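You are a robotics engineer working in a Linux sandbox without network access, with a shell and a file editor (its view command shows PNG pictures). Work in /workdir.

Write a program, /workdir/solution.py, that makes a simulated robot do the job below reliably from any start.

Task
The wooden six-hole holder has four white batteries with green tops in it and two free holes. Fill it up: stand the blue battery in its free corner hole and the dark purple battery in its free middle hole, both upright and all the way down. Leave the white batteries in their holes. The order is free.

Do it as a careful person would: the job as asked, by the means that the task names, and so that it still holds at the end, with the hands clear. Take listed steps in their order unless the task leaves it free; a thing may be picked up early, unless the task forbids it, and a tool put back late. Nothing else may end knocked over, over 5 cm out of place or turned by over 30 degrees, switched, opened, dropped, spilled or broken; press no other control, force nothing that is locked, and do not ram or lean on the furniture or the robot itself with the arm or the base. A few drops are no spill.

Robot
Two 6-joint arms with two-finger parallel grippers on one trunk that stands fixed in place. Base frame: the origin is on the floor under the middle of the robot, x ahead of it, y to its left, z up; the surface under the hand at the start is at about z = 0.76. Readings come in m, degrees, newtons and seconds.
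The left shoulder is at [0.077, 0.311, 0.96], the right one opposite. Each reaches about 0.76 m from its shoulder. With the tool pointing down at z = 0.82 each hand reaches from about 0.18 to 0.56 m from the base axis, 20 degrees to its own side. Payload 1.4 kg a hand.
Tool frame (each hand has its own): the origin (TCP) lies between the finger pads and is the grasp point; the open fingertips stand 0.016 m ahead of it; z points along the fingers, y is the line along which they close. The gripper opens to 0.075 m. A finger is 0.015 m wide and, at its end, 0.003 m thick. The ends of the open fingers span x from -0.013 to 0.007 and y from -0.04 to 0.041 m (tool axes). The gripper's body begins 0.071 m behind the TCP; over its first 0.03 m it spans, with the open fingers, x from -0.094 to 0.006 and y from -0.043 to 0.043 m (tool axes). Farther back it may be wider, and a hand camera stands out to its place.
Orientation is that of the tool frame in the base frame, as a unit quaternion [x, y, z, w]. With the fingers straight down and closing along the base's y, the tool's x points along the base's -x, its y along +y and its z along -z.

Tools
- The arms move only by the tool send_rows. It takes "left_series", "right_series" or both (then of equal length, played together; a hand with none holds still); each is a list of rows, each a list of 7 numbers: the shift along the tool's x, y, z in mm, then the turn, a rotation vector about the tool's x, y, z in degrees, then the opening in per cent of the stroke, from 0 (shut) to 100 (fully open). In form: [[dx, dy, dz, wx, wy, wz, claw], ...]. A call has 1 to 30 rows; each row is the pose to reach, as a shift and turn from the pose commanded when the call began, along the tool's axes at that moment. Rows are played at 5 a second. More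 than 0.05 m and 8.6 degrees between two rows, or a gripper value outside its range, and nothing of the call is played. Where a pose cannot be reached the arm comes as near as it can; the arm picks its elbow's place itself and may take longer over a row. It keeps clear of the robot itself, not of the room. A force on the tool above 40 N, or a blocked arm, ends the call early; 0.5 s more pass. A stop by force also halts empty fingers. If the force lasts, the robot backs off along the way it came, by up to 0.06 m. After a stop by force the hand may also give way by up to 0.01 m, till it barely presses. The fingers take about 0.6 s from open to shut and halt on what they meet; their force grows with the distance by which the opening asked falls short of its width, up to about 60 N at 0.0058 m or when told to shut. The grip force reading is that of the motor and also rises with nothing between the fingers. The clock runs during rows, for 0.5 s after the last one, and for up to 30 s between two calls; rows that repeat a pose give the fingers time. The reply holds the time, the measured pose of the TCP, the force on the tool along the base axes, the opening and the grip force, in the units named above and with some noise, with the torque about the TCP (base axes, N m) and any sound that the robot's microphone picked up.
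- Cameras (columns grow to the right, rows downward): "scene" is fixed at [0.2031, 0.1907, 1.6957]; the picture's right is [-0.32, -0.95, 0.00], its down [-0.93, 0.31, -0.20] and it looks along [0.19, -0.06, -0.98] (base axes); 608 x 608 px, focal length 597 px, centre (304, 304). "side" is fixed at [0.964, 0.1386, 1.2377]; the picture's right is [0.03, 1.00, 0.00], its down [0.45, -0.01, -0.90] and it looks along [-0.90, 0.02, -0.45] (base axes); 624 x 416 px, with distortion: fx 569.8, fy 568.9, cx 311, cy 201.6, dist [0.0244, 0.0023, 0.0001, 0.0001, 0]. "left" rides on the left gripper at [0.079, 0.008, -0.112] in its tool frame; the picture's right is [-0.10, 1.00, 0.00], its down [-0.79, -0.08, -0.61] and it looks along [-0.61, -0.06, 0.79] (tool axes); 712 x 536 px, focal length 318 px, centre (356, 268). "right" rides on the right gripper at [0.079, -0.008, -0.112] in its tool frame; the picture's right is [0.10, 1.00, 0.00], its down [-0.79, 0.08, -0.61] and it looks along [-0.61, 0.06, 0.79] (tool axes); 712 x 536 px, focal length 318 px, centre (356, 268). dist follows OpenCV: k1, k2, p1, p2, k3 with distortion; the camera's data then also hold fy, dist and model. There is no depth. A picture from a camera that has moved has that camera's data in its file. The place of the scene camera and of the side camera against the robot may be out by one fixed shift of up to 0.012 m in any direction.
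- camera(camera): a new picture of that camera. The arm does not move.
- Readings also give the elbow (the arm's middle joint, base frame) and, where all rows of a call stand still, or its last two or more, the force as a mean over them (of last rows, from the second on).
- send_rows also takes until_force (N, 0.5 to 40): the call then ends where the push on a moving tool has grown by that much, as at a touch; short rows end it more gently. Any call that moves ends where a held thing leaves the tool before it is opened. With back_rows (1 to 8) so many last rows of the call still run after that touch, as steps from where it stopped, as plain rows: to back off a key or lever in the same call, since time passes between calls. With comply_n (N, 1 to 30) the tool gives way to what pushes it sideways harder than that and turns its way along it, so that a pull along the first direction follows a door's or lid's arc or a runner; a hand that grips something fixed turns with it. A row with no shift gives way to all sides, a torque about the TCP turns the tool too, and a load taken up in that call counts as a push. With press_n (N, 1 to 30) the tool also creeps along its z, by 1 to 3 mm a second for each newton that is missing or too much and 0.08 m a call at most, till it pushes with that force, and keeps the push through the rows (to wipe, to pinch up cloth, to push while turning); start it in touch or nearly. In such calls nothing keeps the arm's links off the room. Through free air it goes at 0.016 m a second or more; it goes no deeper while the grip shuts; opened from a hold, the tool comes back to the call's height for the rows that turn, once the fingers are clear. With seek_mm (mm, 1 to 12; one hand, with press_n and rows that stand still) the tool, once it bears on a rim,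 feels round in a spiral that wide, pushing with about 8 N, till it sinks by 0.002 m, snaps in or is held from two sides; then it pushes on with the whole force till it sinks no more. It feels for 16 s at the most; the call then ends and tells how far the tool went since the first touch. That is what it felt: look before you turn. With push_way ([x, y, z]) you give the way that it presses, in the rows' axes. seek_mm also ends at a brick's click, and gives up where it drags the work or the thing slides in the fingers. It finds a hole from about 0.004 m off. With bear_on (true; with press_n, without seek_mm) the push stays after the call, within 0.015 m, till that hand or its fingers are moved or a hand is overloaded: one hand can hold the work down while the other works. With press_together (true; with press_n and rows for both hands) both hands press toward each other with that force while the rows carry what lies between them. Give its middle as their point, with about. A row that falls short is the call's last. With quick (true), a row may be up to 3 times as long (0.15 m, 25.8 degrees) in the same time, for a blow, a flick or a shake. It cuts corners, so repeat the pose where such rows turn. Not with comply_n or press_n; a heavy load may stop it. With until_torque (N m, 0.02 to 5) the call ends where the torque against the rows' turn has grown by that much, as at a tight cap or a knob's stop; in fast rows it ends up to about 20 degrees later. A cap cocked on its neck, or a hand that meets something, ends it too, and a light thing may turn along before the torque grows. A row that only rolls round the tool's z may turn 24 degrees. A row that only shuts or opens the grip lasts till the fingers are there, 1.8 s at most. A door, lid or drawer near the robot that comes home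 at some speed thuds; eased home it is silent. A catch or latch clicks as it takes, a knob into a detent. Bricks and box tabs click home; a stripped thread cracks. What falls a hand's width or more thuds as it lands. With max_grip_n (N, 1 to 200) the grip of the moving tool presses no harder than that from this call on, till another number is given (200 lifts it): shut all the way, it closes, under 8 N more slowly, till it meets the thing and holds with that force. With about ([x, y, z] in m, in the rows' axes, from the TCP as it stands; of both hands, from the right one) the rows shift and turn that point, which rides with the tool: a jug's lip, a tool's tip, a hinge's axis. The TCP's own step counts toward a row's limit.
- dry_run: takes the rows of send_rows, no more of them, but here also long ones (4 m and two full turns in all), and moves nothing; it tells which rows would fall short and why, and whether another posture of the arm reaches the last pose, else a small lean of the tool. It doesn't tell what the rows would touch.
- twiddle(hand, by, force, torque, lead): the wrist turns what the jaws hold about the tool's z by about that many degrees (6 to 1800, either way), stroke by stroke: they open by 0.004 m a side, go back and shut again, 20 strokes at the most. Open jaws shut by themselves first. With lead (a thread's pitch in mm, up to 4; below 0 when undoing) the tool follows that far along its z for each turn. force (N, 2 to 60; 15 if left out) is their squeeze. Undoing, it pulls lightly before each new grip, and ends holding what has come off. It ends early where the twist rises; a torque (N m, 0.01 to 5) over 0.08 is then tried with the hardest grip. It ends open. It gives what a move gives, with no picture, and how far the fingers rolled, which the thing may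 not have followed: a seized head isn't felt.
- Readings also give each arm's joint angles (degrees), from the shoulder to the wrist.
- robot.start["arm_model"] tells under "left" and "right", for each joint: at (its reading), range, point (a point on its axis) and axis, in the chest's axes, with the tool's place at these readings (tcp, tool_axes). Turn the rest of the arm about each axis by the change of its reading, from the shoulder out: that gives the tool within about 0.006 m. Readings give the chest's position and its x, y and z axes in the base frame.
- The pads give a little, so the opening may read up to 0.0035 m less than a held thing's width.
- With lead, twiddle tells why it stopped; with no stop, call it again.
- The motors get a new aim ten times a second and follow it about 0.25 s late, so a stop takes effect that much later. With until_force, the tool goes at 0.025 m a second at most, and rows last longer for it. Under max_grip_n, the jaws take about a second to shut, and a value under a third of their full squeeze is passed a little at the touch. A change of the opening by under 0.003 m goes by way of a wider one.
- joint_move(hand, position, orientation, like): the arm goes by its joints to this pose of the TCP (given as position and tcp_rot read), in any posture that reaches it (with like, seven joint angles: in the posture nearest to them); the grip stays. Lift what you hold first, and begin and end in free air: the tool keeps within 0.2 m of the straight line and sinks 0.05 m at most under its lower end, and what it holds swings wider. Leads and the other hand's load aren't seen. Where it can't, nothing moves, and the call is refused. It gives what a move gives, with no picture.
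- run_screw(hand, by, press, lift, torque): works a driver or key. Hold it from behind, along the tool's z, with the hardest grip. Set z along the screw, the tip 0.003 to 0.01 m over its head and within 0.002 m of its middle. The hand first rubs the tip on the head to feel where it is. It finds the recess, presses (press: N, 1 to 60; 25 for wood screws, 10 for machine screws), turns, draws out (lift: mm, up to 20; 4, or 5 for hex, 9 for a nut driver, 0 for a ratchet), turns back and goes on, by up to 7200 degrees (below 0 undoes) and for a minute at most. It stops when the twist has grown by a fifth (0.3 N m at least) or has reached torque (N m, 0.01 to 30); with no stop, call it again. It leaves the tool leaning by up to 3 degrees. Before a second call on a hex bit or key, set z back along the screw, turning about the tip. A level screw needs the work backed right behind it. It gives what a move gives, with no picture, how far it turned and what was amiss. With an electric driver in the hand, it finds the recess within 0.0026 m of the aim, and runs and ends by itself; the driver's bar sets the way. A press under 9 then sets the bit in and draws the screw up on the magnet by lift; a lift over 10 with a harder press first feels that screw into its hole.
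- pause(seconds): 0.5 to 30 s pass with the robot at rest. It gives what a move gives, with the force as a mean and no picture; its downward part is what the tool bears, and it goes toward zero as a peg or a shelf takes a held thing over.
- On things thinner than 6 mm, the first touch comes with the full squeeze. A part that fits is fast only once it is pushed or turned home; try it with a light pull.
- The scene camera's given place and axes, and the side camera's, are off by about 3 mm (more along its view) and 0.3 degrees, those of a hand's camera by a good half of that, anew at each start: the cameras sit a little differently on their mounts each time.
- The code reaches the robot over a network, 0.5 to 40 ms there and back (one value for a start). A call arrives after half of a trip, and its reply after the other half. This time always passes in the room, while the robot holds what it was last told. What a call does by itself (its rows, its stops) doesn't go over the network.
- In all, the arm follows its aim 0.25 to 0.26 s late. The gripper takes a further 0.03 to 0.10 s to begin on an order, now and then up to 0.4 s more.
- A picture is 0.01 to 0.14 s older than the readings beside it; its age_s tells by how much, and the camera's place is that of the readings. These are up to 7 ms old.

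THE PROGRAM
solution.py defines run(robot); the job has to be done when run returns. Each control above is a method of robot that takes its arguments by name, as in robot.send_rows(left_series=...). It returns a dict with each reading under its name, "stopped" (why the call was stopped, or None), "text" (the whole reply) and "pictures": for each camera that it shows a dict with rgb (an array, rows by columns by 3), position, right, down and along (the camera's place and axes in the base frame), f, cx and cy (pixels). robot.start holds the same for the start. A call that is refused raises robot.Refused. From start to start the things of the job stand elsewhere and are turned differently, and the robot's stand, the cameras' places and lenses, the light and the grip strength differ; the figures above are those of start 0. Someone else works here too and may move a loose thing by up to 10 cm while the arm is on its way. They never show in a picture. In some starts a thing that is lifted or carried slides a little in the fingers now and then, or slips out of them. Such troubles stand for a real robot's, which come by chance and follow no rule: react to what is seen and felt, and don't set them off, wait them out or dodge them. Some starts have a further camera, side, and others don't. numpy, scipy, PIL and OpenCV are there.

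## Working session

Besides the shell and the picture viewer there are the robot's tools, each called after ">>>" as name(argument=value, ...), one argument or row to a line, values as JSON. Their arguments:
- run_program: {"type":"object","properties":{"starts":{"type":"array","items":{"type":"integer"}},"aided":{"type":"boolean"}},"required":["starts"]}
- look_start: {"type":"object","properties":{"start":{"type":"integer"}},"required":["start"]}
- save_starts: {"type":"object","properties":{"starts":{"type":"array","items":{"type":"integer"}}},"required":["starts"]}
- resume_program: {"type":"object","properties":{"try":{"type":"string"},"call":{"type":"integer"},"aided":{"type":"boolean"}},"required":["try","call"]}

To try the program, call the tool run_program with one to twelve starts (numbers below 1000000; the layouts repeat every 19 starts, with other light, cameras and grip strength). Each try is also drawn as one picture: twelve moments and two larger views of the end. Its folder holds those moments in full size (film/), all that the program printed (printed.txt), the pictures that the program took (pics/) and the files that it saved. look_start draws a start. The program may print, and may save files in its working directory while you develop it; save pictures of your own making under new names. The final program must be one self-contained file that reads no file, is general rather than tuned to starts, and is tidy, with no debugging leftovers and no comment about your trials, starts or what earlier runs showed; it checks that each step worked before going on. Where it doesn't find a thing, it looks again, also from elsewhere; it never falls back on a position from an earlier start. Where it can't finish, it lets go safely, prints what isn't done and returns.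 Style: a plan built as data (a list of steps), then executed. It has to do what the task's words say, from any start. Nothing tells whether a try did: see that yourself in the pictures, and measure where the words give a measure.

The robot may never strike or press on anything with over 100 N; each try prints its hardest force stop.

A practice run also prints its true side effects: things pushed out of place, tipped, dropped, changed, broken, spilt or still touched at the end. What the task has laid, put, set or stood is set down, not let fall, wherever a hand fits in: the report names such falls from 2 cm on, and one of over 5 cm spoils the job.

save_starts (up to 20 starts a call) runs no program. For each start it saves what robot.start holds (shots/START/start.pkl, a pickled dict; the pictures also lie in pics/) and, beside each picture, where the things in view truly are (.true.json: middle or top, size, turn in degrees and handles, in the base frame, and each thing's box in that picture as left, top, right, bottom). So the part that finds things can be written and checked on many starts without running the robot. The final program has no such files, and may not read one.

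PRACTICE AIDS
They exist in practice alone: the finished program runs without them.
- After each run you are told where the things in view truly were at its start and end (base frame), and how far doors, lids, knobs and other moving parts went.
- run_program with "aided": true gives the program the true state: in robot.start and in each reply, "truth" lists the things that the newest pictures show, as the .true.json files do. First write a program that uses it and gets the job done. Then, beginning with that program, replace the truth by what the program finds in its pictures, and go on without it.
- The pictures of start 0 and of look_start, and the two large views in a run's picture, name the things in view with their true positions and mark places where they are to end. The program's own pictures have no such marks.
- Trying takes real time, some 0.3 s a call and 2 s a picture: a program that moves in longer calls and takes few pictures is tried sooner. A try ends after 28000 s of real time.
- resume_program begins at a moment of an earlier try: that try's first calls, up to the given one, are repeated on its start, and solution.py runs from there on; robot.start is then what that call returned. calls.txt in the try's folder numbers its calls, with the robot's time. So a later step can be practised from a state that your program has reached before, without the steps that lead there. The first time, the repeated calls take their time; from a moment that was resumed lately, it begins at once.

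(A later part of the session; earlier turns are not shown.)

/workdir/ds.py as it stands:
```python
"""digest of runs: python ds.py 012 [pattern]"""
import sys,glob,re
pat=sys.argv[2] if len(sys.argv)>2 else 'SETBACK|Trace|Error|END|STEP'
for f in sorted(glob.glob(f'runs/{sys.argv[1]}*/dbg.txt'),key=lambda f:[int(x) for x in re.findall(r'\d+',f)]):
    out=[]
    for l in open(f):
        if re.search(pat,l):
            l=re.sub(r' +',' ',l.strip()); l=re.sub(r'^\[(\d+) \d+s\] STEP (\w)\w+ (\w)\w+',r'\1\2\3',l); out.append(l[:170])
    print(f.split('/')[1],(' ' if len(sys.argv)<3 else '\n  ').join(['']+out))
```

>>> run_program(
  starts=[7,12,13,14],
  aided=true,
)

```text
start 7: the program ran to its end; ended at 180 s after 113 calls; force stops 0; side effects: none; picture: runs/016_start7/film.png
truly, at the start (base frame, m): zinc carbon battery middle [0.46, 0.075, 0.767], turned -180.0 degrees; wooden battery holder front left hole top [0.388, -0.085, 0.763], turned 90.0 degrees; alkaline battery middle [0.47, -0.118, 0.785], turned 10.0 degrees; wooden battery holder front middle hole top [0.388, -0.055, 0.763], turned 90.0 degrees; propeller middle [0.392, 0.44, 0.826], turned to -0.0 degrees (shut 0.0, open 360.0); rechargeable battery middle [0.358, -0.085, 0.788], turned 90.0 degrees; rechargeable battery middle [0.358, -0.055, 0.788], turned 90.0 degrees; rechargeable battery middle [0.358, -0.025, 0.788], turned 90.0 degrees; wooden battery holder middle [0.373, -0.055, 0.775], turned 90.0 degrees; rechargeable battery middle [0.388, -0.025, 0.788], turned 90.0 degrees; motor rig second spring contact middle [0.394, 0.372, 0.775], slid to -0.0 (shut 0.0, open 0.004); motor switch middle [0.445, 0.434, 0.795], turned to -0.0 degrees (shut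 0.0, open 34.0); motor test rig middle [0.41, 0.4, 0.801], turned 90.0 degrees; wooden panel middle [0.28, 0.59, 0.763], turned 93.0 degrees; motor rig first spring contact middle [0.446, 0.342, 0.775], slid to -0.0 (shut 0.0, open 0.004); first label right end middle [0.533, -0.203, 0.76], turned to -0.0 degrees (shut -150.0, open 150.0)
truly, at the end (base frame, m): zinc carbon battery middle [0.385, -0.083, 0.788], turned -23.0 degrees; wooden battery holder front left hole top [0.384, -0.083, 0.763], turned 89.0 degrees; alkaline battery middle [0.384, -0.053, 0.788], turned -5.0 degrees; wooden battery holder front middle hole top [0.385, -0.053, 0.763], turned 89.0 degrees; rechargeable battery middle [0.354, -0.082, 0.788], turned 89.0 degrees; rechargeable battery middle [0.355, -0.052, 0.788], turned 89.0 degrees; rechargeable battery middle [0.355, -0.021, 0.788], turned 88.0 degrees; square wooden frame middle [0.376, 0.123, 0.761], turned 90.0 degrees; wooden battery holder middle [0.37, -0.052, 0.775], turned 89.0 degrees; rechargeable battery middle [0.385, -0.022, 0.788], turned 89.0 degrees; motor rig second spring contact middle [0.394, 0.372, 0.775], slid to -0.0 (shut 0.0, open 0.004); propeller middle [0.392, 0.44, 0.826], turned to -0.0 degrees (shut 0.0, open 360.0); motor test rig middle [0.41, 0.4, 0.801], turned 90.0 degrees; first label right end middle [0.533, -0.203, 0.76], turned to -0.0 degrees (shut -150.0, open 150.0); paper label middle [0.533, -0.226, 0.76], turned 90.0 degrees; first label left end middle [0.533, -0.248, 0.76], turned to -0.0 degrees (shut -150.0, open 150.0)
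truly, parts that move: propeller turns from 0 (shut) to 360 (open) degrees: -0 at the start, -0 to -0 on the way, -0 at the end; motor rig second spring contact slides from 0 (shut) to 4 (open) mm: -0 at the start, -0 to -0 on the way, -0 at the end; motor switch turns from 0 (shut) to 34 (open) degrees: -0 at the start, -0 to -0 on the way, -0 at the end; motor rig first spring contact slides from 0 (shut) to 4 (open) mm: -0 at the start, -0 to -0 on the way, -0 at the end; first label right end turns from -150 (shut) to 150 (open) degrees: -0 at the start, -0 to -0 on the way, -0 at the end; first label left end turns from -150 (shut) to 150 (open) degrees: -0 at the start, -0 to -0 on the way, -0 at the end; fourth label right end turns from -150 (shut) to 150 (open) degrees: -0 at the start, -0 to -0 on the way, -0 at the end; fourth label left end turns from -150 (shut) to 150 (open) degrees: -0 at the start, -0 to -0 on the way, -0 at the end
Done: the purple battery is down in the middle hole.
Done: the blue battery is down in the corner hole.

start 12: the program ran to its end; ended at 164 s after 109 calls; force stops 0; side effects: none; picture: runs/016_start12/film.png
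truly, at the start (base frame, m): zinc carbon battery middle [0.41, 0.075, 0.767], turned -180.0 degrees; wooden battery holder front left hole top [0.338, -0.085, 0.763], turned 90.0 degrees; alkaline battery middle [0.335, -0.137, 0.785], turned -11.0 degrees; wooden battery holder front middle hole top [0.338, -0.055, 0.763], turned 90.0 degrees; propeller middle [0.342, 0.44, 0.826], turned to -0.0 degrees (shut 0.0, open 360.0); rechargeable battery middle [0.308, -0.085, 0.788], turned 90.0 degrees; rechargeable battery middle [0.308, -0.055, 0.788], turned 90.0 degrees; wooden battery holder middle [0.323, -0.055, 0.775], turned 90.0 degrees; rechargeable battery middle [0.338, -0.025, 0.788], turned 90.0 degrees; motor switch middle [0.395, 0.433, 0.795], turned to -0.0 degrees (shut 0.0, open 34.0); first label right end middle [0.483, -0.204, 0.76], turned to -0.0 degrees (shut -150.0, open 150.0); rechargeable battery middle [0.308, -0.025, 0.788], turned 90.0 degrees; paper label middle [0.483, -0.226, 0.76], turned 90.0 degrees; first label left end middle [0.483, -0.248, 0.76], turned to -0.0 degrees (shut -150.0, open 150.0); motor rig second spring contact middle [0.344, 0.372, 0.775], slid to -0.0 (shut 0.0, open 0.004); motor test rig middle [0.36, 0.4, 0.801], turned 90.0 degrees
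truly, at the end (base frame, m): zinc carbon battery middle [0.338, -0.086, 0.788], turned -12.0 degrees; wooden battery holder front left hole top [0.338, -0.085, 0.763], turned 90.0 degrees; alkaline battery middle [0.338, -0.056, 0.788], turned -25.0 degrees; wooden battery holder front middle hole top [0.338, -0.055, 0.763], turned 90.0 degrees; rechargeable battery middle [0.308, -0.085, 0.788], turned 90.0 degrees; rechargeable battery middle [0.308, -0.055, 0.788], turned 90.0 degrees; square wooden frame middle [0.326, 0.123, 0.761], turned 90.0 degrees; rechargeable battery middle [0.308, -0.025, 0.788], turned 90.0 degrees; wooden battery holder middle [0.323, -0.055, 0.775], turned 90.0 degrees; rechargeable battery middle [0.338, -0.025, 0.788], turned 90.0 degrees; motor rig second spring contact middle [0.344, 0.372, 0.775], slid to -0.0 (shut 0.0, open 0.004); first label right end middle [0.483, -0.204, 0.76], turned to -0.0 degrees (shut -150.0, open 150.0); paper label middle [0.483, -0.226, 0.76], turned 90.0 degrees; first label left end middle [0.483, -0.248, 0.76], turned to -0.0 degrees (shut -150.0, open 150.0); fourth label right end middle [0.523, 0.151, 0.76], turned to -0.0 degrees (shut -150.0, open 150.0); motor test rig middle [0.36, 0.4, 0.801], turned 90.0 degrees
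truly, parts that move: propeller turns from 0 (shut) to 360 (open) degrees: -0 at the start, -0 to -0 on the way, -0 at the end; motor switch turns from 0 (shut) to 34 (open) degrees: -0 at the start, -0 to -0 on the way, -0 at the end; first label right end turns from -150 (shut) to 150 (open) degrees: -0 at the start, -0 to -0 on the way, -0 at the end; first label left end turns from -150 (shut) to 150 (open) degrees: -0 at the start, -0 to -0 on the way, -0 at the end; motor rig second spring contact slides from 0 (shut) to 4 (open) mm: -0 at the start, -0 to -0 on the way, -0 at the end; motor rig first spring contact slides from 0 (shut) to 4 (open) mm: -0 at the start, -0 to -0 on the way, -0 at the end; fourth label left end turns from -150 (shut) to 150 (open) degrees: -0 at the start, -0 to -0 on the way, -0 at the end; third label right end turns from -150 (shut) to 150 (open) degrees: -0 at the start, -0 to -0 on the way, -0 at the end
Done: the purple battery is down in the middle hole.
Done: the blue battery is down in the corner hole.

start 13: the program ran to its end; ended at 182 s after 112 calls; force stops 0; side effects: none; picture: runs/016_start13/film.png
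truly, at the start (base frame, m): zinc carbon battery middle [0.46, 0.025, 0.767], turned -180.0 degrees; wooden battery holder front left hole top [0.388, -0.135, 0.763], turned 90.0 degrees; alkaline battery middle [0.407, -0.219, 0.785], turned 149.0 degrees; wooden battery holder front middle hole top [0.388, -0.105, 0.763], turned 90.0 degrees; propeller middle [0.392, 0.39, 0.826], turned to -0.0 degrees (shut 0.0, open 360.0); rechargeable battery middle [0.358, -0.135, 0.788], turned 90.0 degrees; rechargeable battery middle [0.358, -0.105, 0.788], turned 90.0 degrees; motor switch middle [0.445, 0.383, 0.795], turned to -0.0 degrees (shut 0.0, open 34.0); motor test rig middle [0.41, 0.35, 0.801], turned 90.0 degrees; wooden battery holder middle [0.373, -0.105, 0.775], turned 90.0 degrees; motor rig second spring contact middle [0.394, 0.322, 0.775], slid to -0.0 (shut 0.0, open 0.004); rechargeable battery middle [0.358, -0.075, 0.788], turned 90.0 degrees; rechargeable battery middle [0.388, -0.075, 0.788], turned 90.0 degrees; wooden panel middle [0.28, 0.54, 0.763], turned 93.0 degrees; first label right end middle [0.533, -0.254, 0.76], turned to -0.0 degrees (shut -150.0, open 150.0); paper label middle [0.533, -0.276, 0.76], turned 90.0 degrees
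truly, at the end (base frame, m): zinc carbon battery middle [0.387, -0.136, 0.788], turned -53.0 degrees; wooden battery holder front left hole top [0.387, -0.136, 0.763], turned 89.0 degrees; alkaline battery middle [0.388, -0.106, 0.788], turned 90.0 degrees; wooden battery holder front middle hole top [0.387, -0.106, 0.763], turned 89.0 degrees; rechargeable battery middle [0.357, -0.136, 0.788], turned 89.0 degrees; rechargeable battery middle [0.357, -0.106, 0.788], turned 89.0 degrees; rechargeable battery middle [0.358, -0.076, 0.788], turned 89.0 degrees; wooden battery holder middle [0.372, -0.106, 0.775], turned 89.0 degrees; rechargeable battery middle [0.388, -0.076, 0.788], turned 90.0 degrees; square wooden frame middle [0.376, 0.073, 0.761], turned 90.0 degrees; motor rig second spring contact middle [0.394, 0.322, 0.775], slid to -0.0 (shut 0.0, open 0.004); propeller middle [0.392, 0.39, 0.826], turned to -0.0 degrees (shut 0.0, open 360.0); motor test rig middle [0.41, 0.35, 0.801], turned 90.0 degrees; first label right end middle [0.533, -0.254, 0.76], turned to -0.0 degrees (shut -150.0, open 150.0); motor switch middle [0.445, 0.383, 0.795], turned to -0.0 degrees (shut 0.0, open 34.0); paper label middle [0.533, -0.276, 0.76], turned 90.0 degrees
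truly, parts that move: propeller turns from 0 (shut) to 360 (open) degrees: -0 at the start, -0 to -0 on the way, -0 at the end; motor switch turns from 0 (shut) to 34 (open) degrees: -0 at the start, -0 to -0 on the way, -0 at the end; motor rig second spring contact slides from 0 (shut) to 4 (open) mm: -0 at the start, -0 to -0 on the way, -0 at the end; first label right end turns from -150 (shut) to 150 (open) degrees: -0 at the start, -0 to -0 on the way, -0 at the end; third label right end turns from -150 (shut) to 150 (open) degrees: -0 at the start, -0 to -0 on the way, -0 at the end; fourth label left end turns from -150 (shut) to 150 (open) degrees: -0 at the start, -0 to -0 on the way, -0 at the end; third label left end turns from -150 (shut) to 150 (open) degrees: -0 at the start, -0 to -0 on the way, -0 at the end; fourth label right end turns from -150 (shut) to 150 (open) degrees: -0 at the start, -0 to -0 on the way, -0 at the end
Done: the purple battery is down in the middle hole.
Done: the blue battery is down in the corner hole.

start 14: the program ran to its end; ended at 206 s after 122 calls; force stops 0; side effects: none; picture: runs/016_start14/film.png
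truly, at the start (base frame, m): zinc carbon battery middle [0.46, 0.075, 0.767], turned -180.0 degrees; wooden battery holder front left hole top [0.388, -0.085, 0.763], turned 90.0 degrees; alkaline battery middle [0.47, -0.131, 0.785], turned -175.0 degrees; wooden battery holder front middle hole top [0.388, -0.055, 0.763], turned 90.0 degrees; propeller middle [0.392, 0.44, 0.826], turned to -0.0 degrees (shut 0.0, open 360.0); rechargeable battery middle [0.358, -0.085, 0.788], turned 90.0 degrees; rechargeable battery middle [0.358, -0.055, 0.788], turned 90.0 degrees; rechargeable battery middle [0.358, -0.025, 0.788], turned 90.0 degrees; wooden battery holder middle [0.373, -0.055, 0.775], turned 90.0 degrees; rechargeable battery middle [0.388, -0.025, 0.788], turned 90.0 degrees; motor rig second spring contact middle [0.394, 0.372, 0.775], slid to -0.0 (shut 0.0, open 0.004); motor switch middle [0.445, 0.433, 0.795], turned to -0.0 degrees (shut 0.0, open 34.0); motor test rig middle [0.41, 0.4, 0.801], turned 90.0 degrees; wooden panel middle [0.28, 0.59, 0.763], turned 93.0 degrees; motor rig first spring contact middle [0.446, 0.342, 0.775], slid to -0.0 (shut 0.0, open 0.004); first label right end middle [0.533, -0.204, 0.76], turned to -0.0 degrees (shut -150.0, open 150.0)
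truly, at the end (base frame, m): zinc carbon battery middle [0.385, -0.083, 0.788], turned 40.0 degrees; wooden battery holder front left hole top [0.385, -0.083, 0.763], turned 89.0 degrees; alkaline battery middle [0.386, -0.054, 0.788], turned 66.0 degrees; wooden battery holder front middle hole top [0.386, -0.053, 0.763], turned 89.0 degrees; rechargeable battery middle [0.355, -0.083, 0.788], turned 89.0 degrees; rechargeable battery middle [0.356, -0.053, 0.788], turned 89.0 degrees; rechargeable battery middle [0.356, -0.023, 0.788], turned 89.0 degrees; square wooden frame middle [0.376, 0.123, 0.761], turned 90.0 degrees; wooden battery holder middle [0.371, -0.053, 0.775], turned 89.0 degrees; rechargeable battery middle [0.386, -0.023, 0.788], turned 89.0 degrees; motor rig second spring contact middle [0.394, 0.372, 0.775], slid to -0.0 (shut 0.0, open 0.004); first label right end middle [0.533, -0.204, 0.76], turned to -0.0 degrees (shut -150.0, open 150.0); paper label middle [0.533, -0.226, 0.76], turned 90.0 degrees; first label left end middle [0.533, -0.248, 0.76], turned to -0.0 degrees (shut -150.0, open 150.0); propeller middle [0.392, 0.44, 0.826], turned to -0.0 degrees (shut 0.0, open 360.0); motor test rig middle [0.41, 0.4, 0.801], turned 90.0 degrees
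truly, parts that move: propeller turns from 0 (shut) to 360 (open) degrees: -0 at the start, -0 to -0 on the way, -0 at the end; motor rig second spring contact slides from 0 (shut) to 4 (open) mm: -0 at the start, -0 to -0 on the way, -0 at the end; motor switch turns from 0 (shut) to 34 (open) degrees: -0 at the start, -0 to -0 on the way, -0 at the end; motor rig first spring contact slides from 0 (shut) to 4 (open) mm: -0 at the start, -0 to -0 on the way, -0 at the end; first label right end turns from -150 (shut) to 150 (open) degrees: -0 at the start, -0 to -0 on the way, -0 at the end; first label left end turns from -150 (shut) to 150 (open) degrees: -0 at the start, -0 to -0 on the way, -0 at the end; fourth label left end turns from -150 (shut) to 150 (open) degrees: -0 at the start, -0 to -0 on the way, -0 at the end; fourth label right end turns from -150 (shut) to 150 (open) degrees: -0 at the start, -0 to -0 on the way, -0 at the end
Setback: the blue battery is not where it was.
Done: the purple battery is down in the middle hole.
Done: the blue battery is down in the corner hole.
```

```bash
cd /workdir; python ds.py 016
```

```text
016_start7  4pp 18ip 42pb 57sb 75pb 90ib [113 180s] END cpu 15.637338483
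016_start12  4pp 18ip 39pb 53sb 71pb 86ib [109 164s] END cpu 14.77468885
016_start13  4pp 17ip 40pb 56sb 74pb 89ib [112 182s] END cpu 15.691320125
016_start14  4pp 18ip 41pb [46 88s] SETBACK the blue battery is not where it was 51pb 65sb 85pb 98ib [122 205s] END cpu 18.647758679
```

View /workdir/runs/016_start14/film.png

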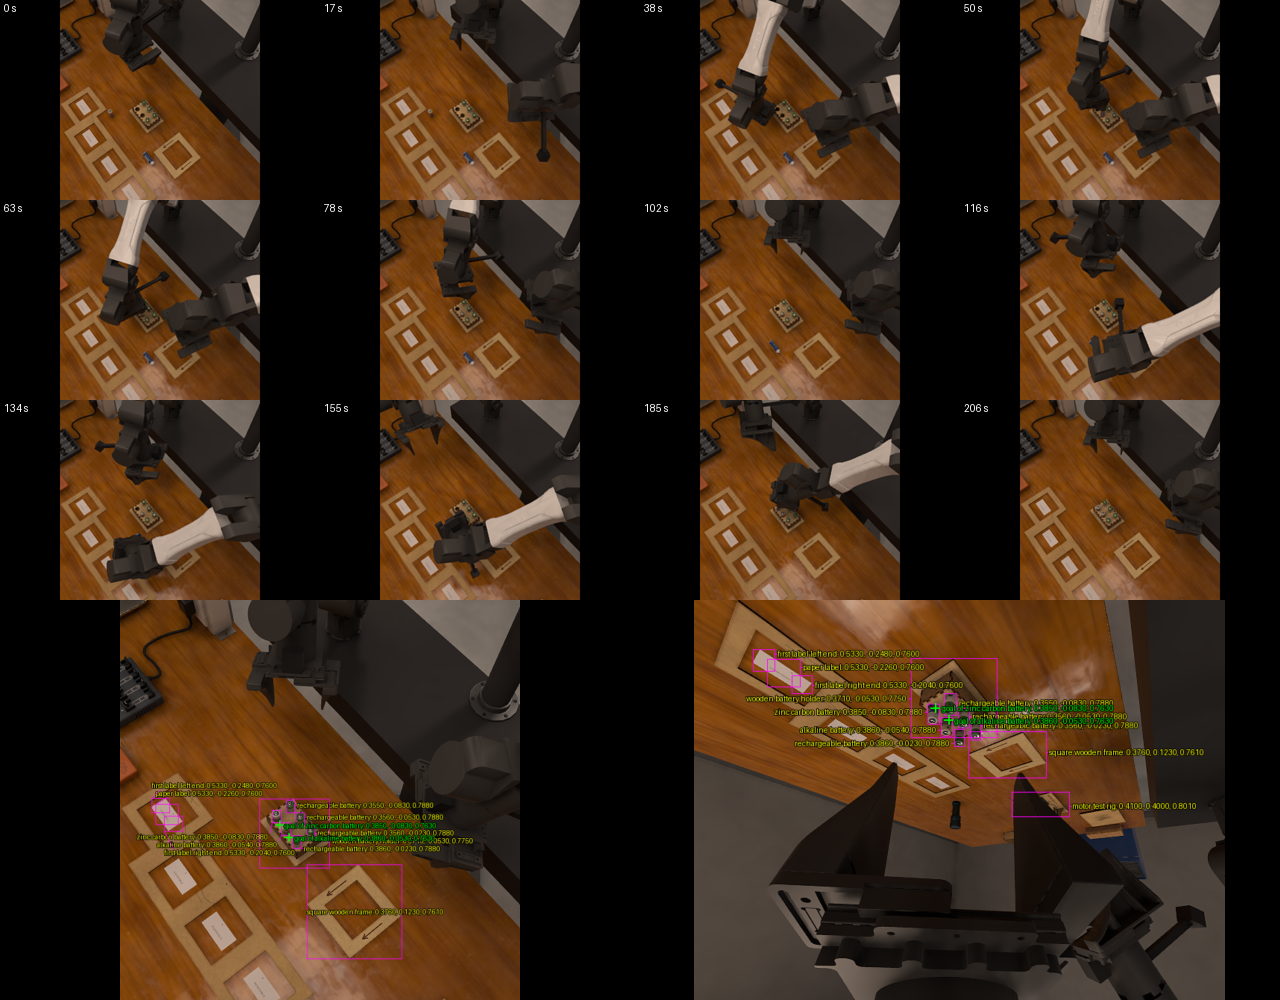

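>>> run_program(
  starts=[15,16,17,18,11,4,19],
  aided=true,
)

```text
start 15: the program ran to its end; ended at 418 s after 251 calls; force stops 0; side effects: none; picture: runs/017_start15/film.png
truly, at the start (base frame, m): zinc carbon battery middle [0.41, 0.075, 0.767], turned -180.0 degrees; wooden battery holder front left hole top [0.338, -0.085, 0.763], turned 90.0 degrees; alkaline battery middle [0.404, -0.131, 0.785], turned 111.0 degrees; wooden battery holder front middle hole top [0.338, -0.055, 0.763], turned 90.0 degrees; propeller middle [0.342, 0.44, 0.826], turned to -0.0 degrees (shut 0.0, open 360.0); rechargeable battery middle [0.308, -0.085, 0.788], turned 90.0 degrees; rechargeable battery middle [0.308, -0.055, 0.788], turned 90.0 degrees; wooden battery holder middle [0.323, -0.055, 0.775], turned 90.0 degrees; rechargeable battery middle [0.308, -0.025, 0.788], turned 90.0 degrees; rechargeable battery middle [0.338, -0.025, 0.788], turned 90.0 degrees; motor switch middle [0.395, 0.434, 0.795], turned to -0.0 degrees (shut 0.0, open 34.0); motor rig second spring contact middle [0.344, 0.372, 0.775], slid to -0.0 (shut 0.0, open 0.004); motor test rig middle [0.36, 0.4, 0.801], turned 90.0 degrees; motor rig first spring contact middle [0.396, 0.342, 0.775], slid to -0.0 (shut 0.0, open 0.004); wooden panel middle [0.23, 0.59, 0.763], turned 93.0 degrees; first label right end middle [0.483, -0.203, 0.76], turned to -0.0 degrees (shut -150.0, open 150.0)
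truly, at the end (base frame, m): zinc carbon battery middle [0.334, -0.087, 0.788], turned -29.0 degrees; wooden battery holder front left hole top [0.335, -0.087, 0.763], turned 88.0 degrees; alkaline battery middle [0.335, -0.057, 0.788], turned 95.0 degrees; wooden battery holder front middle hole top [0.336, -0.057, 0.763], turned 88.0 degrees; rechargeable battery middle [0.304, -0.086, 0.788], turned 88.0 degrees; rechargeable battery middle [0.306, -0.056, 0.788], turned 88.0 degrees; square wooden frame middle [0.326, 0.123, 0.761], turned 90.0 degrees; rechargeable battery middle [0.307, -0.026, 0.788], turned 88.0 degrees; wooden battery holder middle [0.321, -0.057, 0.775], turned 88.0 degrees; rechargeable battery middle [0.337, -0.027, 0.788], turned 88.0 degrees; motor rig second spring contact middle [0.344, 0.372, 0.775], slid to -0.0 (shut 0.0, open 0.004); first label right end middle [0.483, -0.203, 0.76], turned to -0.0 degrees (shut -150.0, open 150.0); paper label middle [0.483, -0.226, 0.76], turned 90.0 degrees; first label left end middle [0.483, -0.248, 0.76], turned to -0.0 degrees (shut -150.0, open 150.0); fourth label right end middle [0.523, 0.151, 0.76], turned to -0.0 degrees (shut -150.0, open 150.0); paper label middle [0.523, 0.128, 0.76], turned 90.0 degrees
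truly, parts that move: propeller turns from 0 (shut) to 360 (open) degrees: -0 at the start, -0 to -0 on the way, -0 at the end; motor switch turns from 0 (shut) to 34 (open) degrees: -0 at the start, -0 to -0 on the way, -0 at the end; motor rig second spring contact slides from 0 (shut) to 4 (open) mm: -0 at the start, -0 to -0 on the way, -0 at the end; motor rig first spring contact slides from 0 (shut) to 4 (open) mm: -0 at the start, -0 to -0 on the way, -0 at the end; first label right end turns from -150 (shut) to 150 (open) degrees: -0 at the start, -0 to -0 on the way, -0 at the end; first label left end turns from -150 (shut) to 150 (open) degrees: -0 at the start, -0 to -0 on the way, -0 at the end; fourth label left end turns from -150 (shut) to 150 (open) degrees: -0 at the start, -0 to -0 on the way, -0 at the end; third label right end turns from -150 (shut) to 150 (open) degrees: -0 at the start, -0 to -0 on the way, -0 at the end
Setback: the left arm has stopped (stopped in row 5 (left hand): the force on the tool changed by as much as was asked; the commanded pose now lies on the row's line, as far along as the tool got).
Setback: there is no way to go on with the blue battery.
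Setback: there is no way to go on with the blue battery.
Setback: there is no way to go on with the blue battery.
Setback: the blue battery has not come to rest on the table.
Setback: the blue battery has not come to rest on the table.
Setback: the blue battery has not come to rest on the table.
Setback: the blue battery has not come to rest on the table.
Done: the purple battery is down in the middle hole.
Done: the blue battery is down in the corner hole.

start 16: the program ran to its end; ended at 170 s after 109 calls; force stops 0; side effects: none; picture: runs/017_start16/film.png
truly, at the start (base frame, m): zinc carbon battery middle [0.41, 0.125, 0.767], turned -180.0 degrees; wooden battery holder front left hole top [0.338, -0.035, 0.763], turned 90.0 degrees; alkaline battery middle [0.444, 0.047, 0.785], turned -113.0 degrees; wooden battery holder front middle hole top [0.338, -0.005, 0.763], turned 90.0 degrees; rechargeable battery middle [0.308, 0.025, 0.788], turned 90.0 degrees; square wooden frame middle [0.326, 0.173, 0.761], turned 90.0 degrees; rechargeable battery middle [0.338, 0.025, 0.788], turned 90.0 degrees; rechargeable battery middle [0.308, -0.005, 0.788], turned 90.0 degrees; wooden battery holder middle [0.323, -0.005, 0.775], turned 90.0 degrees; rechargeable battery middle [0.308, -0.035, 0.788], turned 90.0 degrees; fourth label left end middle [0.523, 0.156, 0.76], turned to -0.0 degrees (shut -150.0, open 150.0); paper label middle [0.523, 0.178, 0.76], turned 90.0 degrees; third label right end middle [0.526, 0.083, 0.76], turned to -0.0 degrees (shut -150.0, open 150.0); fourth label right end middle [0.523, 0.201, 0.76], turned to -0.0 degrees (shut -150.0, open 150.0); paper label middle [0.526, 0.061, 0.76], turned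 90.0 degrees; third label left end middle [0.526, 0.038, 0.76], turned to -0.0 degrees (shut -150.0, open 150.0)
truly, at the end (base frame, m): zinc carbon battery middle [0.336, -0.032, 0.788], turned 8.0 degrees; wooden battery holder front left hole top [0.336, -0.032, 0.763], turned 90.0 degrees; alkaline battery middle [0.336, -0.002, 0.788], turned -128.0 degrees; wooden battery holder front middle hole top [0.336, -0.002, 0.763], turned 90.0 degrees; square wooden frame middle [0.326, 0.173, 0.761], turned 90.0 degrees; rechargeable battery middle [0.306, -0.032, 0.788], turned 90.0 degrees; rechargeable battery middle [0.306, 0.028, 0.788], turned 90.0 degrees; rechargeable battery middle [0.336, 0.028, 0.788], turned 90.0 degrees; rechargeable battery middle [0.306, -0.002, 0.788], turned 90.0 degrees; wooden battery holder middle [0.321, -0.002, 0.775], turned 90.0 degrees; first label right end middle [0.483, -0.153, 0.76], turned to -0.0 degrees (shut -150.0, open 150.0); paper label middle [0.483, -0.176, 0.76], turned 90.0 degrees; first label left end middle [0.483, -0.198, 0.76], turned to -0.0 degrees (shut -150.0, open 150.0); motor rig second spring contact middle [0.344, 0.422, 0.775], slid to -0.0 (shut 0.0, open 0.004); fourth label left end middle [0.523, 0.156, 0.76], turned to -0.0 degrees (shut -150.0, open 150.0); paper label middle [0.523, 0.178, 0.76], turned 90.0 degrees
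truly, parts that move: fourth label left end turns from -150 (shut) to 150 (open) degrees: -0 at the start, -0 to -0 on the way, -0 at the end; third label right end turns from -150 (shut) to 150 (open) degrees: -0 at the start, -0 to -0 on the way, -0 at the end; fourth label right end turns from -150 (shut) to 150 (open) degrees: -0 at the start, -0 to -0 on the way, -0 at the end; third label left end turns from -150 (shut) to 150 (open) degrees: -0 at the start, -0 to -0 on the way, -0 at the end; motor rig first spring contact slides from 0 (shut) to 4 (open) mm: -0 at the start, -0 to -0 on the way, -0 at the end; motor rig second spring contact slides from 0 (shut) to 4 (open) mm: -0 at the start, -0 to -0 on the way, -0 at the end; first label right end turns from -150 (shut) to 150 (open) degrees: -0 at the start, -0 to -0 on the way, -0 at the end; first label left end turns from -150 (shut) to 150 (open) degrees: -0 at the start, -0 to -0 on the way, -0 at the end
Done: the purple battery is down in the middle hole.
Done: the blue battery is down in the corner hole.

start 17: the program ran to its end; ended at 168 s after 107 calls; force stops 0; side effects: none; picture: runs/017_start17/film.png
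truly, at the start (base frame, m): zinc carbon battery middle [0.41, 0.125, 0.767], turned -180.0 degrees; wooden battery holder front left hole top [0.338, -0.035, 0.763], turned 90.0 degrees; alkaline battery middle [0.417, -0.075, 0.785], turned -141.0 degrees; wooden battery holder front middle hole top [0.338, -0.005, 0.763], turned 90.0 degrees; square wooden frame middle [0.326, 0.173, 0.761], turned 90.0 degrees; rechargeable battery middle [0.308, -0.035, 0.788], turned 90.0 degrees; paper label middle [0.483, -0.176, 0.76], turned 90.0 degrees; first label left end middle [0.483, -0.198, 0.76], turned to -0.0 degrees (shut -150.0, open 150.0); first label right end middle [0.483, -0.154, 0.76], turned to -0.0 degrees (shut -150.0, open 150.0); rechargeable battery middle [0.338, 0.025, 0.788], turned 90.0 degrees; rechargeable battery middle [0.308, 0.025, 0.788], turned 90.0 degrees; rechargeable battery middle [0.308, -0.005, 0.788], turned 90.0 degrees; wooden battery holder middle [0.323, -0.005, 0.775], turned 90.0 degrees; fourth label right end middle [0.523, 0.201, 0.76], turned to -0.0 degrees (shut -150.0, open 150.0); paper label middle [0.523, 0.178, 0.76], turned 90.0 degrees; fourth label left end middle [0.523, 0.156, 0.76], turned to -0.0 degrees (shut -150.0, open 150.0)
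truly, at the end (base frame, m): zinc carbon battery middle [0.336, -0.033, 0.788], turned -25.0 degrees; wooden battery holder front left hole top [0.337, -0.034, 0.763], turned 90.0 degrees; alkaline battery middle [0.337, -0.004, 0.788], turned -140.0 degrees; wooden battery holder front middle hole top [0.337, -0.004, 0.763], turned 90.0 degrees; rechargeable battery middle [0.307, -0.034, 0.788], turned 90.0 degrees; square wooden frame middle [0.326, 0.173, 0.761], turned 90.0 degrees; rechargeable battery middle [0.307, -0.004, 0.788], turned 90.0 degrees; rechargeable battery middle [0.307, 0.026, 0.788], turned 90.0 degrees; rechargeable battery middle [0.337, 0.026, 0.788], turned 90.0 degrees; wooden battery holder middle [0.322, -0.004, 0.775], turned 90.0 degrees; first label right end middle [0.483, -0.154, 0.76], turned to -0.0 degrees (shut -150.0, open 150.0); paper label middle [0.483, -0.176, 0.76], turned 90.0 degrees; motor rig first spring contact middle [0.396, 0.392, 0.775], slid to -0.0 (shut 0.0, open 0.004); motor rig second spring contact middle [0.344, 0.422, 0.775], slid to -0.0 (shut 0.0, open 0.004); first label left end middle [0.483, -0.198, 0.76], turned to -0.0 degrees (shut -150.0, open 150.0); paper label middle [0.523, 0.178, 0.76], turned 90.0 degrees
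truly, parts that move: first label left end turns from -150 (shut) to 150 (open) degrees: -0 at the start, -0 to -0 on the way, -0 at the end; first label right end turns from -150 (shut) to 150 (open) degrees: -0 at the start, -0 to -0 on the way, -0 at the end; fourth label right end turns from -150 (shut) to 150 (open) degrees: -0 at the start, -0 to -0 on the way, -0 at the end; fourth label left end turns from -150 (shut) to 150 (open) degrees: -0 at the start, -0 to -0 on the way, -0 at the end; motor rig first spring contact slides from 0 (shut) to 4 (open) mm: -0 at the start, -0 to -0 on the way, -0 at the end; third label right end turns from -150 (shut) to 150 (open) degrees: -0 at the start, -0 to -0 on the way, -0 at the end; motor rig second spring contact slides from 0 (shut) to 4 (open) mm: -0 at the start, -0 to -0 on the way, -0 at the end; third label left end turns from -150 (shut) to 150 (open) degrees: -0 at the start, -0 to -0 on the way, -0 at the end
Done: the purple battery is down in the middle hole.
Done: the blue battery is down in the corner hole.

start 18: the program ran to its end; ended at 201 s after 118 calls; force stops 0; side effects: none; picture: runs/017_start18/film.png
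truly, at the start (base frame, m): zinc carbon battery middle [0.41, 0.125, 0.767], turned -180.0 degrees; wooden battery holder front left hole top [0.338, -0.035, 0.763], turned 90.0 degrees; alkaline battery middle [0.379, -0.106, 0.785], turned -131.0 degrees; wooden battery holder front middle hole top [0.338, -0.005, 0.763], turned 90.0 degrees; rechargeable battery middle [0.308, -0.035, 0.788], turned 90.0 degrees; propeller middle [0.342, 0.49, 0.826], turned to -0.0 degrees (shut 0.0, open 360.0); rechargeable battery middle [0.308, -0.005, 0.788], turned 90.0 degrees; wooden battery holder middle [0.323, -0.005, 0.775], turned 90.0 degrees; rechargeable battery middle [0.308, 0.025, 0.788], turned 90.0 degrees; rechargeable battery middle [0.338, 0.025, 0.788], turned 90.0 degrees; motor rig second spring contact middle [0.344, 0.422, 0.775], slid to -0.0 (shut 0.0, open 0.004); motor switch middle [0.395, 0.483, 0.795], turned to -0.0 degrees (shut 0.0, open 34.0); motor test rig middle [0.36, 0.45, 0.801], turned 90.0 degrees; first label right end middle [0.483, -0.154, 0.76], turned to -0.0 degrees (shut -150.0, open 150.0); paper label middle [0.483, -0.176, 0.76], turned 90.0 degrees; first label left end middle [0.483, -0.198, 0.76], turned to -0.0 degrees (shut -150.0, open 150.0)
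truly, at the end (base frame, m): zinc carbon battery middle [0.337, -0.036, 0.788], turned 35.0 degrees; wooden battery holder front left hole top [0.337, -0.036, 0.763], turned 89.0 degrees; alkaline battery middle [0.337, -0.007, 0.788], turned -86.0 degrees; wooden battery holder front middle hole top [0.337, -0.006, 0.763], turned 89.0 degrees; square wooden frame middle [0.326, 0.173, 0.761], turned 90.0 degrees; rechargeable battery middle [0.306, -0.036, 0.788], turned 89.0 degrees; rechargeable battery middle [0.307, 0.024, 0.788], turned 89.0 degrees; rechargeable battery middle [0.337, 0.024, 0.788], turned 89.0 degrees; rechargeable battery middle [0.307, -0.006, 0.788], turned 89.0 degrees; wooden battery holder middle [0.322, -0.006, 0.775], turned 89.0 degrees; first label right end middle [0.483, -0.154, 0.76], turned to -0.0 degrees (shut -150.0, open 150.0); paper label middle [0.483, -0.176, 0.76], turned 90.0 degrees; first label left end middle [0.483, -0.198, 0.76], turned to -0.0 degrees (shut -150.0, open 150.0); fourth label left end middle [0.523, 0.156, 0.76], turned to -0.0 degrees (shut -150.0, open 150.0); paper label middle [0.523, 0.178, 0.76], turned 90.0 degrees; fourth label right end middle [0.523, 0.201, 0.76], turned to -0.0 degrees (shut -150.0, open 150.0)
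truly, parts that move: propeller turns from 0 (shut) to 360 (open) degrees: -0 at the start, -0 to -0 on the way, -0 at the end; motor rig second spring contact slides from 0 (shut) to 4 (open) mm: -0 at the start, -0 to -0 on the way, -0 at the end; motor switch turns from 0 (shut) to 34 (open) degrees: -0 at the start, -0 to -0 on the way, -0 at the end; first label right end turns from -150 (shut) to 150 (open) degrees: -0 at the start, -0 to -0 on the way, -0 at the end; first label left end turns from -150 (shut) to 150 (open) degrees: -0 at the start, -0 to -0 on the way, -0 at the end; motor rig first spring contact slides from 0 (shut) to 4 (open) mm: -0 at the start, -0 to -0 on the way, -0 at the end; charger fourth spring contact slides from 0 (shut) to 4 (open) mm: -0 at the start, -0 to -0 on the way, -0 at the end; fourth label left end turns from -150 (shut) to 150 (open) degrees: -0 at the start, -0 to -0 on the way, -0 at the end
Setback: the blue battery is not where it was.
Done: the purple battery is down in the middle hole.
Done: the blue battery is down in the corner hole.

start 11: the program ran to its end; ended at 203 s after 118 calls; force stops 0; side effects: none; picture: runs/017_start11/film.png
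truly, at the start (base frame, m): zinc carbon battery middle [0.41, 0.075, 0.767], turned -180.0 degrees; wooden battery holder front left hole top [0.338, -0.085, 0.763], turned 90.0 degrees; alkaline battery middle [0.452, 0.044, 0.785], turned -179.0 degrees; wooden battery holder front middle hole top [0.338, -0.055, 0.763], turned 90.0 degrees; rechargeable battery middle [0.308, -0.085, 0.788], turned 90.0 degrees; rechargeable battery middle [0.308, -0.055, 0.788], turned 90.0 degrees; rechargeable battery middle [0.308, -0.025, 0.788], turned 90.0 degrees; rechargeable battery middle [0.338, -0.025, 0.788], turned 90.0 degrees; wooden battery holder middle [0.323, -0.055, 0.775], turned 90.0 degrees; square wooden frame middle [0.326, 0.123, 0.761], turned 90.0 degrees; first label right end middle [0.483, -0.204, 0.76], turned to -0.0 degrees (shut -150.0, open 150.0); paper label middle [0.483, -0.226, 0.76], turned 90.0 degrees; motor rig first spring contact middle [0.396, 0.342, 0.775], slid to -0.0 (shut 0.0, open 0.004); long wooden template middle [0.504, -0.05, 0.761], turned 90.0 degrees; first label left end middle [0.483, -0.248, 0.76], turned to -0.0 degrees (shut -150.0, open 150.0); paper label middle [0.526, -0.11, 0.76], turned 90.0 degrees
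truly, at the end (base frame, m): zinc carbon battery middle [0.335, -0.082, 0.788], turned -36.0 degrees; wooden battery holder front left hole top [0.336, -0.083, 0.763], turned 90.0 degrees; alkaline battery middle [0.336, -0.053, 0.788], turned 164.0 degrees; wooden battery holder front middle hole top [0.336, -0.053, 0.763], turned 90.0 degrees; rechargeable battery middle [0.306, -0.083, 0.788], turned 90.0 degrees; rechargeable battery middle [0.306, -0.052, 0.788], turned 90.0 degrees; square wooden frame middle [0.326, 0.123, 0.761], turned 90.0 degrees; rechargeable battery middle [0.305, -0.022, 0.788], turned 90.0 degrees; wooden battery holder middle [0.321, -0.052, 0.775], turned 90.0 degrees; rechargeable battery middle [0.336, -0.022, 0.788], turned 90.0 degrees; motor rig first spring contact middle [0.396, 0.342, 0.775], slid to -0.0 (shut 0.0, open 0.004); motor rig second spring contact middle [0.344, 0.372, 0.775], slid to -0.0 (shut 0.0, open 0.004); first label right end middle [0.483, -0.204, 0.76], turned to -0.0 degrees (shut -150.0, open 150.0); paper label middle [0.483, -0.226, 0.76], turned 90.0 degrees; first label left end middle [0.483, -0.248, 0.76], turned to -0.0 degrees (shut -150.0, open 150.0); propeller middle [0.342, 0.44, 0.826], turned to -0.0 degrees (shut 0.0, open 360.0)
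truly, parts that move: first label right end turns from -150 (shut) to 150 (open) degrees: -0 at the start, -0 to -0 on the way, -0 at the end; motor rig first spring contact slides from 0 (shut) to 4 (open) mm: -0 at the start, -0 to -0 on the way, -0 at the end; first label left end turns from -150 (shut) to 150 (open) degrees: -0 at the start, -0 to -0 on the way, -0 at the end; second label left end turns from -150 (shut) to 150 (open) degrees: -0 at the start, -0 to -0 on the way, -0 at the end; motor rig second spring contact slides from 0 (shut) to 4 (open) mm: -0 at the start, -0 to -0 on the way, -0 at the end; propeller turns from 0 (shut) to 360 (open) degrees: -0 at the start, -0 to -0 on the way, -0 at the end; second label right end turns from -150 (shut) to 150 (open) degrees: -0 at the start, -0 to -0 on the way, -0 at the end; third label right end turns from -150 (shut) to 150 (open) degrees: -0 at the start, -0 to -0 on the way, -0 at the end
Setback: the blue battery is not where it was.
Done: the purple battery is down in the middle hole.
Done: the blue battery is down in the corner hole.

start 4: the program ran to its end; ended at 173 s after 108 calls; force stops 0; side effects: none; picture: runs/017_start4/film.png
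truly, at the start (base frame, m): zinc carbon battery middle [0.41, 0.075, 0.767], turned -180.0 degrees; wooden battery holder front left hole top [0.338, -0.085, 0.763], turned 90.0 degrees; alkaline battery middle [0.439, -0.009, 0.785], turned 77.0 degrees; wooden battery holder front middle hole top [0.338, -0.055, 0.763], turned 90.0 degrees; propeller middle [0.342, 0.44, 0.826], turned to -0.0 degrees (shut 0.0, open 360.0); rechargeable battery middle [0.308, -0.085, 0.788], turned 90.0 degrees; rechargeable battery middle [0.308, -0.055, 0.788], turned 90.0 degrees; rechargeable battery middle [0.308, -0.025, 0.788], turned 90.0 degrees; wooden battery holder middle [0.323, -0.055, 0.775], turned 90.0 degrees; rechargeable battery middle [0.338, -0.025, 0.788], turned 90.0 degrees; motor switch middle [0.395, 0.434, 0.795], turned to -0.0 degrees (shut 0.0, open 34.0); motor test rig middle [0.36, 0.4, 0.801], turned 90.0 degrees; motor rig second spring contact middle [0.344, 0.372, 0.775], slid to -0.0 (shut 0.0, open 0.004); motor rig first spring contact middle [0.396, 0.342, 0.775], slid to -0.0 (shut 0.0, open 0.004); wooden panel middle [0.23, 0.59, 0.763], turned 93.0 degrees; first label right end middle [0.483, -0.203, 0.76], turned to -0.0 degrees (shut -150.0, open 150.0)
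truly, at the end (base frame, m): zinc carbon battery middle [0.337, -0.082, 0.788], turned -23.0 degrees; wooden battery holder front left hole top [0.337, -0.082, 0.763], turned 91.0 degrees; alkaline battery middle [0.336, -0.052, 0.788], turned 76.0 degrees; wooden battery holder front middle hole top [0.336, -0.052, 0.763], turned 91.0 degrees; rechargeable battery middle [0.306, -0.082, 0.788], turned 91.0 degrees; rechargeable battery middle [0.306, -0.052, 0.788], turned 91.0 degrees; rechargeable battery middle [0.306, -0.022, 0.788], turned 91.0 degrees; wooden battery holder middle [0.321, -0.052, 0.775], turned 91.0 degrees; rechargeable battery middle [0.336, -0.022, 0.788], turned 90.0 degrees; square wooden frame middle [0.326, 0.123, 0.761], turned 90.0 degrees; motor rig second spring contact middle [0.344, 0.372, 0.775], slid to -0.0 (shut 0.0, open 0.004); first label right end middle [0.483, -0.203, 0.76], turned to -0.0 degrees (shut -150.0, open 150.0); propeller middle [0.342, 0.44, 0.826], turned to -0.0 degrees (shut 0.0, open 360.0); paper label middle [0.483, -0.226, 0.76], turned 90.0 degrees; motor test rig middle [0.36, 0.4, 0.801], turned 90.0 degrees; first label left end middle [0.483, -0.248, 0.76], turned to -0.0 degrees (shut -150.0, open 150.0)
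truly, parts that move: propeller turns from 0 (shut) to 360 (open) degrees: -0 at the start, -0 to -0 on the way, -0 at the end; motor switch turns from 0 (shut) to 34 (open) degrees: -0 at the start, -0 to -0 on the way, -0 at the end; motor rig second spring contact slides from 0 (shut) to 4 (open) mm: -0 at the start, -0 to -0 on the way, -0 at the end; motor rig first spring contact slides from 0 (shut) to 4 (open) mm: -0 at the start, -0 to -0 on the way, -0 at the end; first label right end turns from -150 (shut) to 150 (open) degrees: -0 at the start, -0 to -0 on the way, -0 at the end; first label left end turns from -150 (shut) to 150 (open) degrees: -0 at the start, -0 to -0 on the way, -0 at the end; second label left end turns from -150 (shut) to 150 (open) degrees: -0 at the start, -0 to -0 on the way, -0 at the end; third label left end turns from -150 (shut) to 150 (open) degrees: -0 at the start, -0 to -0 on the way, -0 at the end
Done: the purple battery is down in the middle hole.
Done: the blue battery is down in the corner hole.

start 19: the program ran to its end; ended at 211 s after 120 calls; force stops 0; side effects: none; picture: runs/017_start19/film.png
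truly, at the start (base frame, m): zinc carbon battery middle [0.41, 0.125, 0.767], turned -180.0 degrees; wooden battery holder front left hole top [0.338, -0.035, 0.763], turned 90.0 degrees; alkaline battery middle [0.429, -0.056, 0.785], turned -150.0 degrees; wooden battery holder front middle hole top [0.338, -0.005, 0.763], turned 90.0 degrees; rechargeable battery middle [0.308, -0.035, 0.788], turned 90.0 degrees; rechargeable battery middle [0.308, -0.005, 0.788], turned 90.0 degrees; rechargeable battery middle [0.308, 0.025, 0.788], turned 90.0 degrees; rechargeable battery middle [0.338, 0.025, 0.788], turned 90.0 degrees; square wooden frame middle [0.326, 0.173, 0.761], turned 90.0 degrees; wooden battery holder middle [0.323, -0.005, 0.775], turned 90.0 degrees; first label right end middle [0.483, -0.154, 0.76], turned to -0.0 degrees (shut -150.0, open 150.0); paper label middle [0.483, -0.176, 0.76], turned 90.0 degrees; first label left end middle [0.483, -0.198, 0.76], turned to -0.0 degrees (shut -150.0, open 150.0); second label left end middle [0.526, -0.082, 0.76], turned to -0.0 degrees (shut -150.0, open 150.0); paper label middle [0.526, -0.06, 0.76], turned 90.0 degrees; second label right end middle [0.526, -0.038, 0.76], turned to -0.0 degrees (shut -150.0, open 150.0)
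truly, at the end (base frame, m): zinc carbon battery middle [0.336, -0.036, 0.788], turned -40.0 degrees; wooden battery holder front left hole top [0.336, -0.036, 0.763], turned 89.0 degrees; alkaline battery middle [0.336, -0.006, 0.788], turned -105.0 degrees; wooden battery holder front middle hole top [0.336, -0.006, 0.763], turned 89.0 degrees; square wooden frame middle [0.327, 0.172, 0.761], turned 89.0 degrees; rechargeable battery middle [0.307, 0.024, 0.788], turned 89.0 degrees; rechargeable battery middle [0.306, -0.036, 0.788], turned 89.0 degrees; rechargeable battery middle [0.337, 0.024, 0.788], turned 89.0 degrees; rechargeable battery middle [0.306, -0.006, 0.788], turned 89.0 degrees; wooden battery holder middle [0.321, -0.006, 0.775], turned 89.0 degrees; first label right end middle [0.483, -0.154, 0.76], turned to -0.0 degrees (shut -150.0, open 150.0); paper label middle [0.483, -0.176, 0.76], turned 90.0 degrees; first label left end middle [0.483, -0.198, 0.76], turned to -0.0 degrees (shut -150.0, open 150.0); fourth label left end middle [0.523, 0.156, 0.76], turned to -0.0 degrees (shut -150.0, open 150.0); paper label middle [0.523, 0.178, 0.76], turned 90.0 degrees; fourth label right end middle [0.523, 0.201, 0.76], turned to -0.0 degrees (shut -150.0, open 150.0)
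truly, parts that move: first label right end turns from -150 (shut) to 150 (open) degrees: -0 at the start, -0 to -0 on the way, -0 at the end; first label left end turns from -150 (shut) to 150 (open) degrees: -0 at the start, -0 to -0 on the way, -0 at the end; second label left end turns from -150 (shut) to 150 (open) degrees: -0 at the start, -0 to -0 on the way, -0 at the end; second label right end turns from -150 (shut) to 150 (open) degrees: -0 at the start, -0 to -0 on the way, -0 at the end; fourth label left end turns from -150 (shut) to 150 (open) degrees: -0 at the start, -0 to -0 on the way, -0 at the end; motor rig first spring contact slides from 0 (shut) to 4 (open) mm: -0 at the start, -0 to -0 on the way, -0 at the end; fourth label right end turns from -150 (shut) to 150 (open) degrees: -0 at the start, -0 to -0 on the way, -0 at the end; third label right end turns from -150 (shut) to 150 (open) degrees: -0 at the start, -0 to -0 on the way, -0 at the end
Setback: the blue battery is not where it was.
Done: the purple battery is down in the middle hole.
Done: the blue battery is down in the corner hole.
```

```bash
cd /workdir; python ds.py 017
```

```text
017_start4  4pp 18ip 40pb 54sb 75pb 88ib [108 172s] END cpu 19.763508644
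017_start11  4pp 18ip 41pb [46 83s] SETBACK the blue battery is not where it was 51pb 67sb 85pb 97ib [118 203s] END cpu 24.637360789
017_start15  4pp 21ip 41pb 59sb [66 116s] SETBACK the left arm has stopped (stopped in row 5 (left hand): the force on the tool changed by as much as was asked; the commanded pose now lies on the row's  [70 122s] SETBACK there is no way to go on with the blue battery [74 126s] SETBACK there is no way to go on with the blue battery [78 131s] SETBACK there is no way to go on with the blue battery [79 134s] STEP put_aside [80 138s] SETBACK the left arm has stopped (stopped in row 11 (left hand): the force on the tool changed by as much as was asked; the commanded pose now lies on the row's 92pb 108sb [128 220s] SETBACK the blue battery has not come to rest on the table 132sb [151 246s] SETBACK the blue battery has not come to rest on the table 155sb [174 271s] SETBACK the blue battery has not come to rest on the table 178sb [197 299s] SETBACK the blue battery has not come to rest on the table [198 302s] STEP put_aside 216pb 231ib [251 418s] END cpu 73.777593719
017_start16  4pp 19ip 41pb 56sb 73pb 87ib [109 170s] END cpu 18.708435983
017_start17  4pp 17ip 40pb 54sb 71pb 84ib [107 168s] END cpu 19.234897727
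017_start18  4pp 18ip 39pb [44 79s] SETBACK the blue battery is not where it was 49pb 66sb 83pb 95ib [118 201s] END cpu 23.352860035
017_start19  4pp 17ip 38pb [43 82s] SETBACK the blue battery is not where it was 52pb 66sb 83pb 97ib [120 211s] END cpu 24.47404668
```

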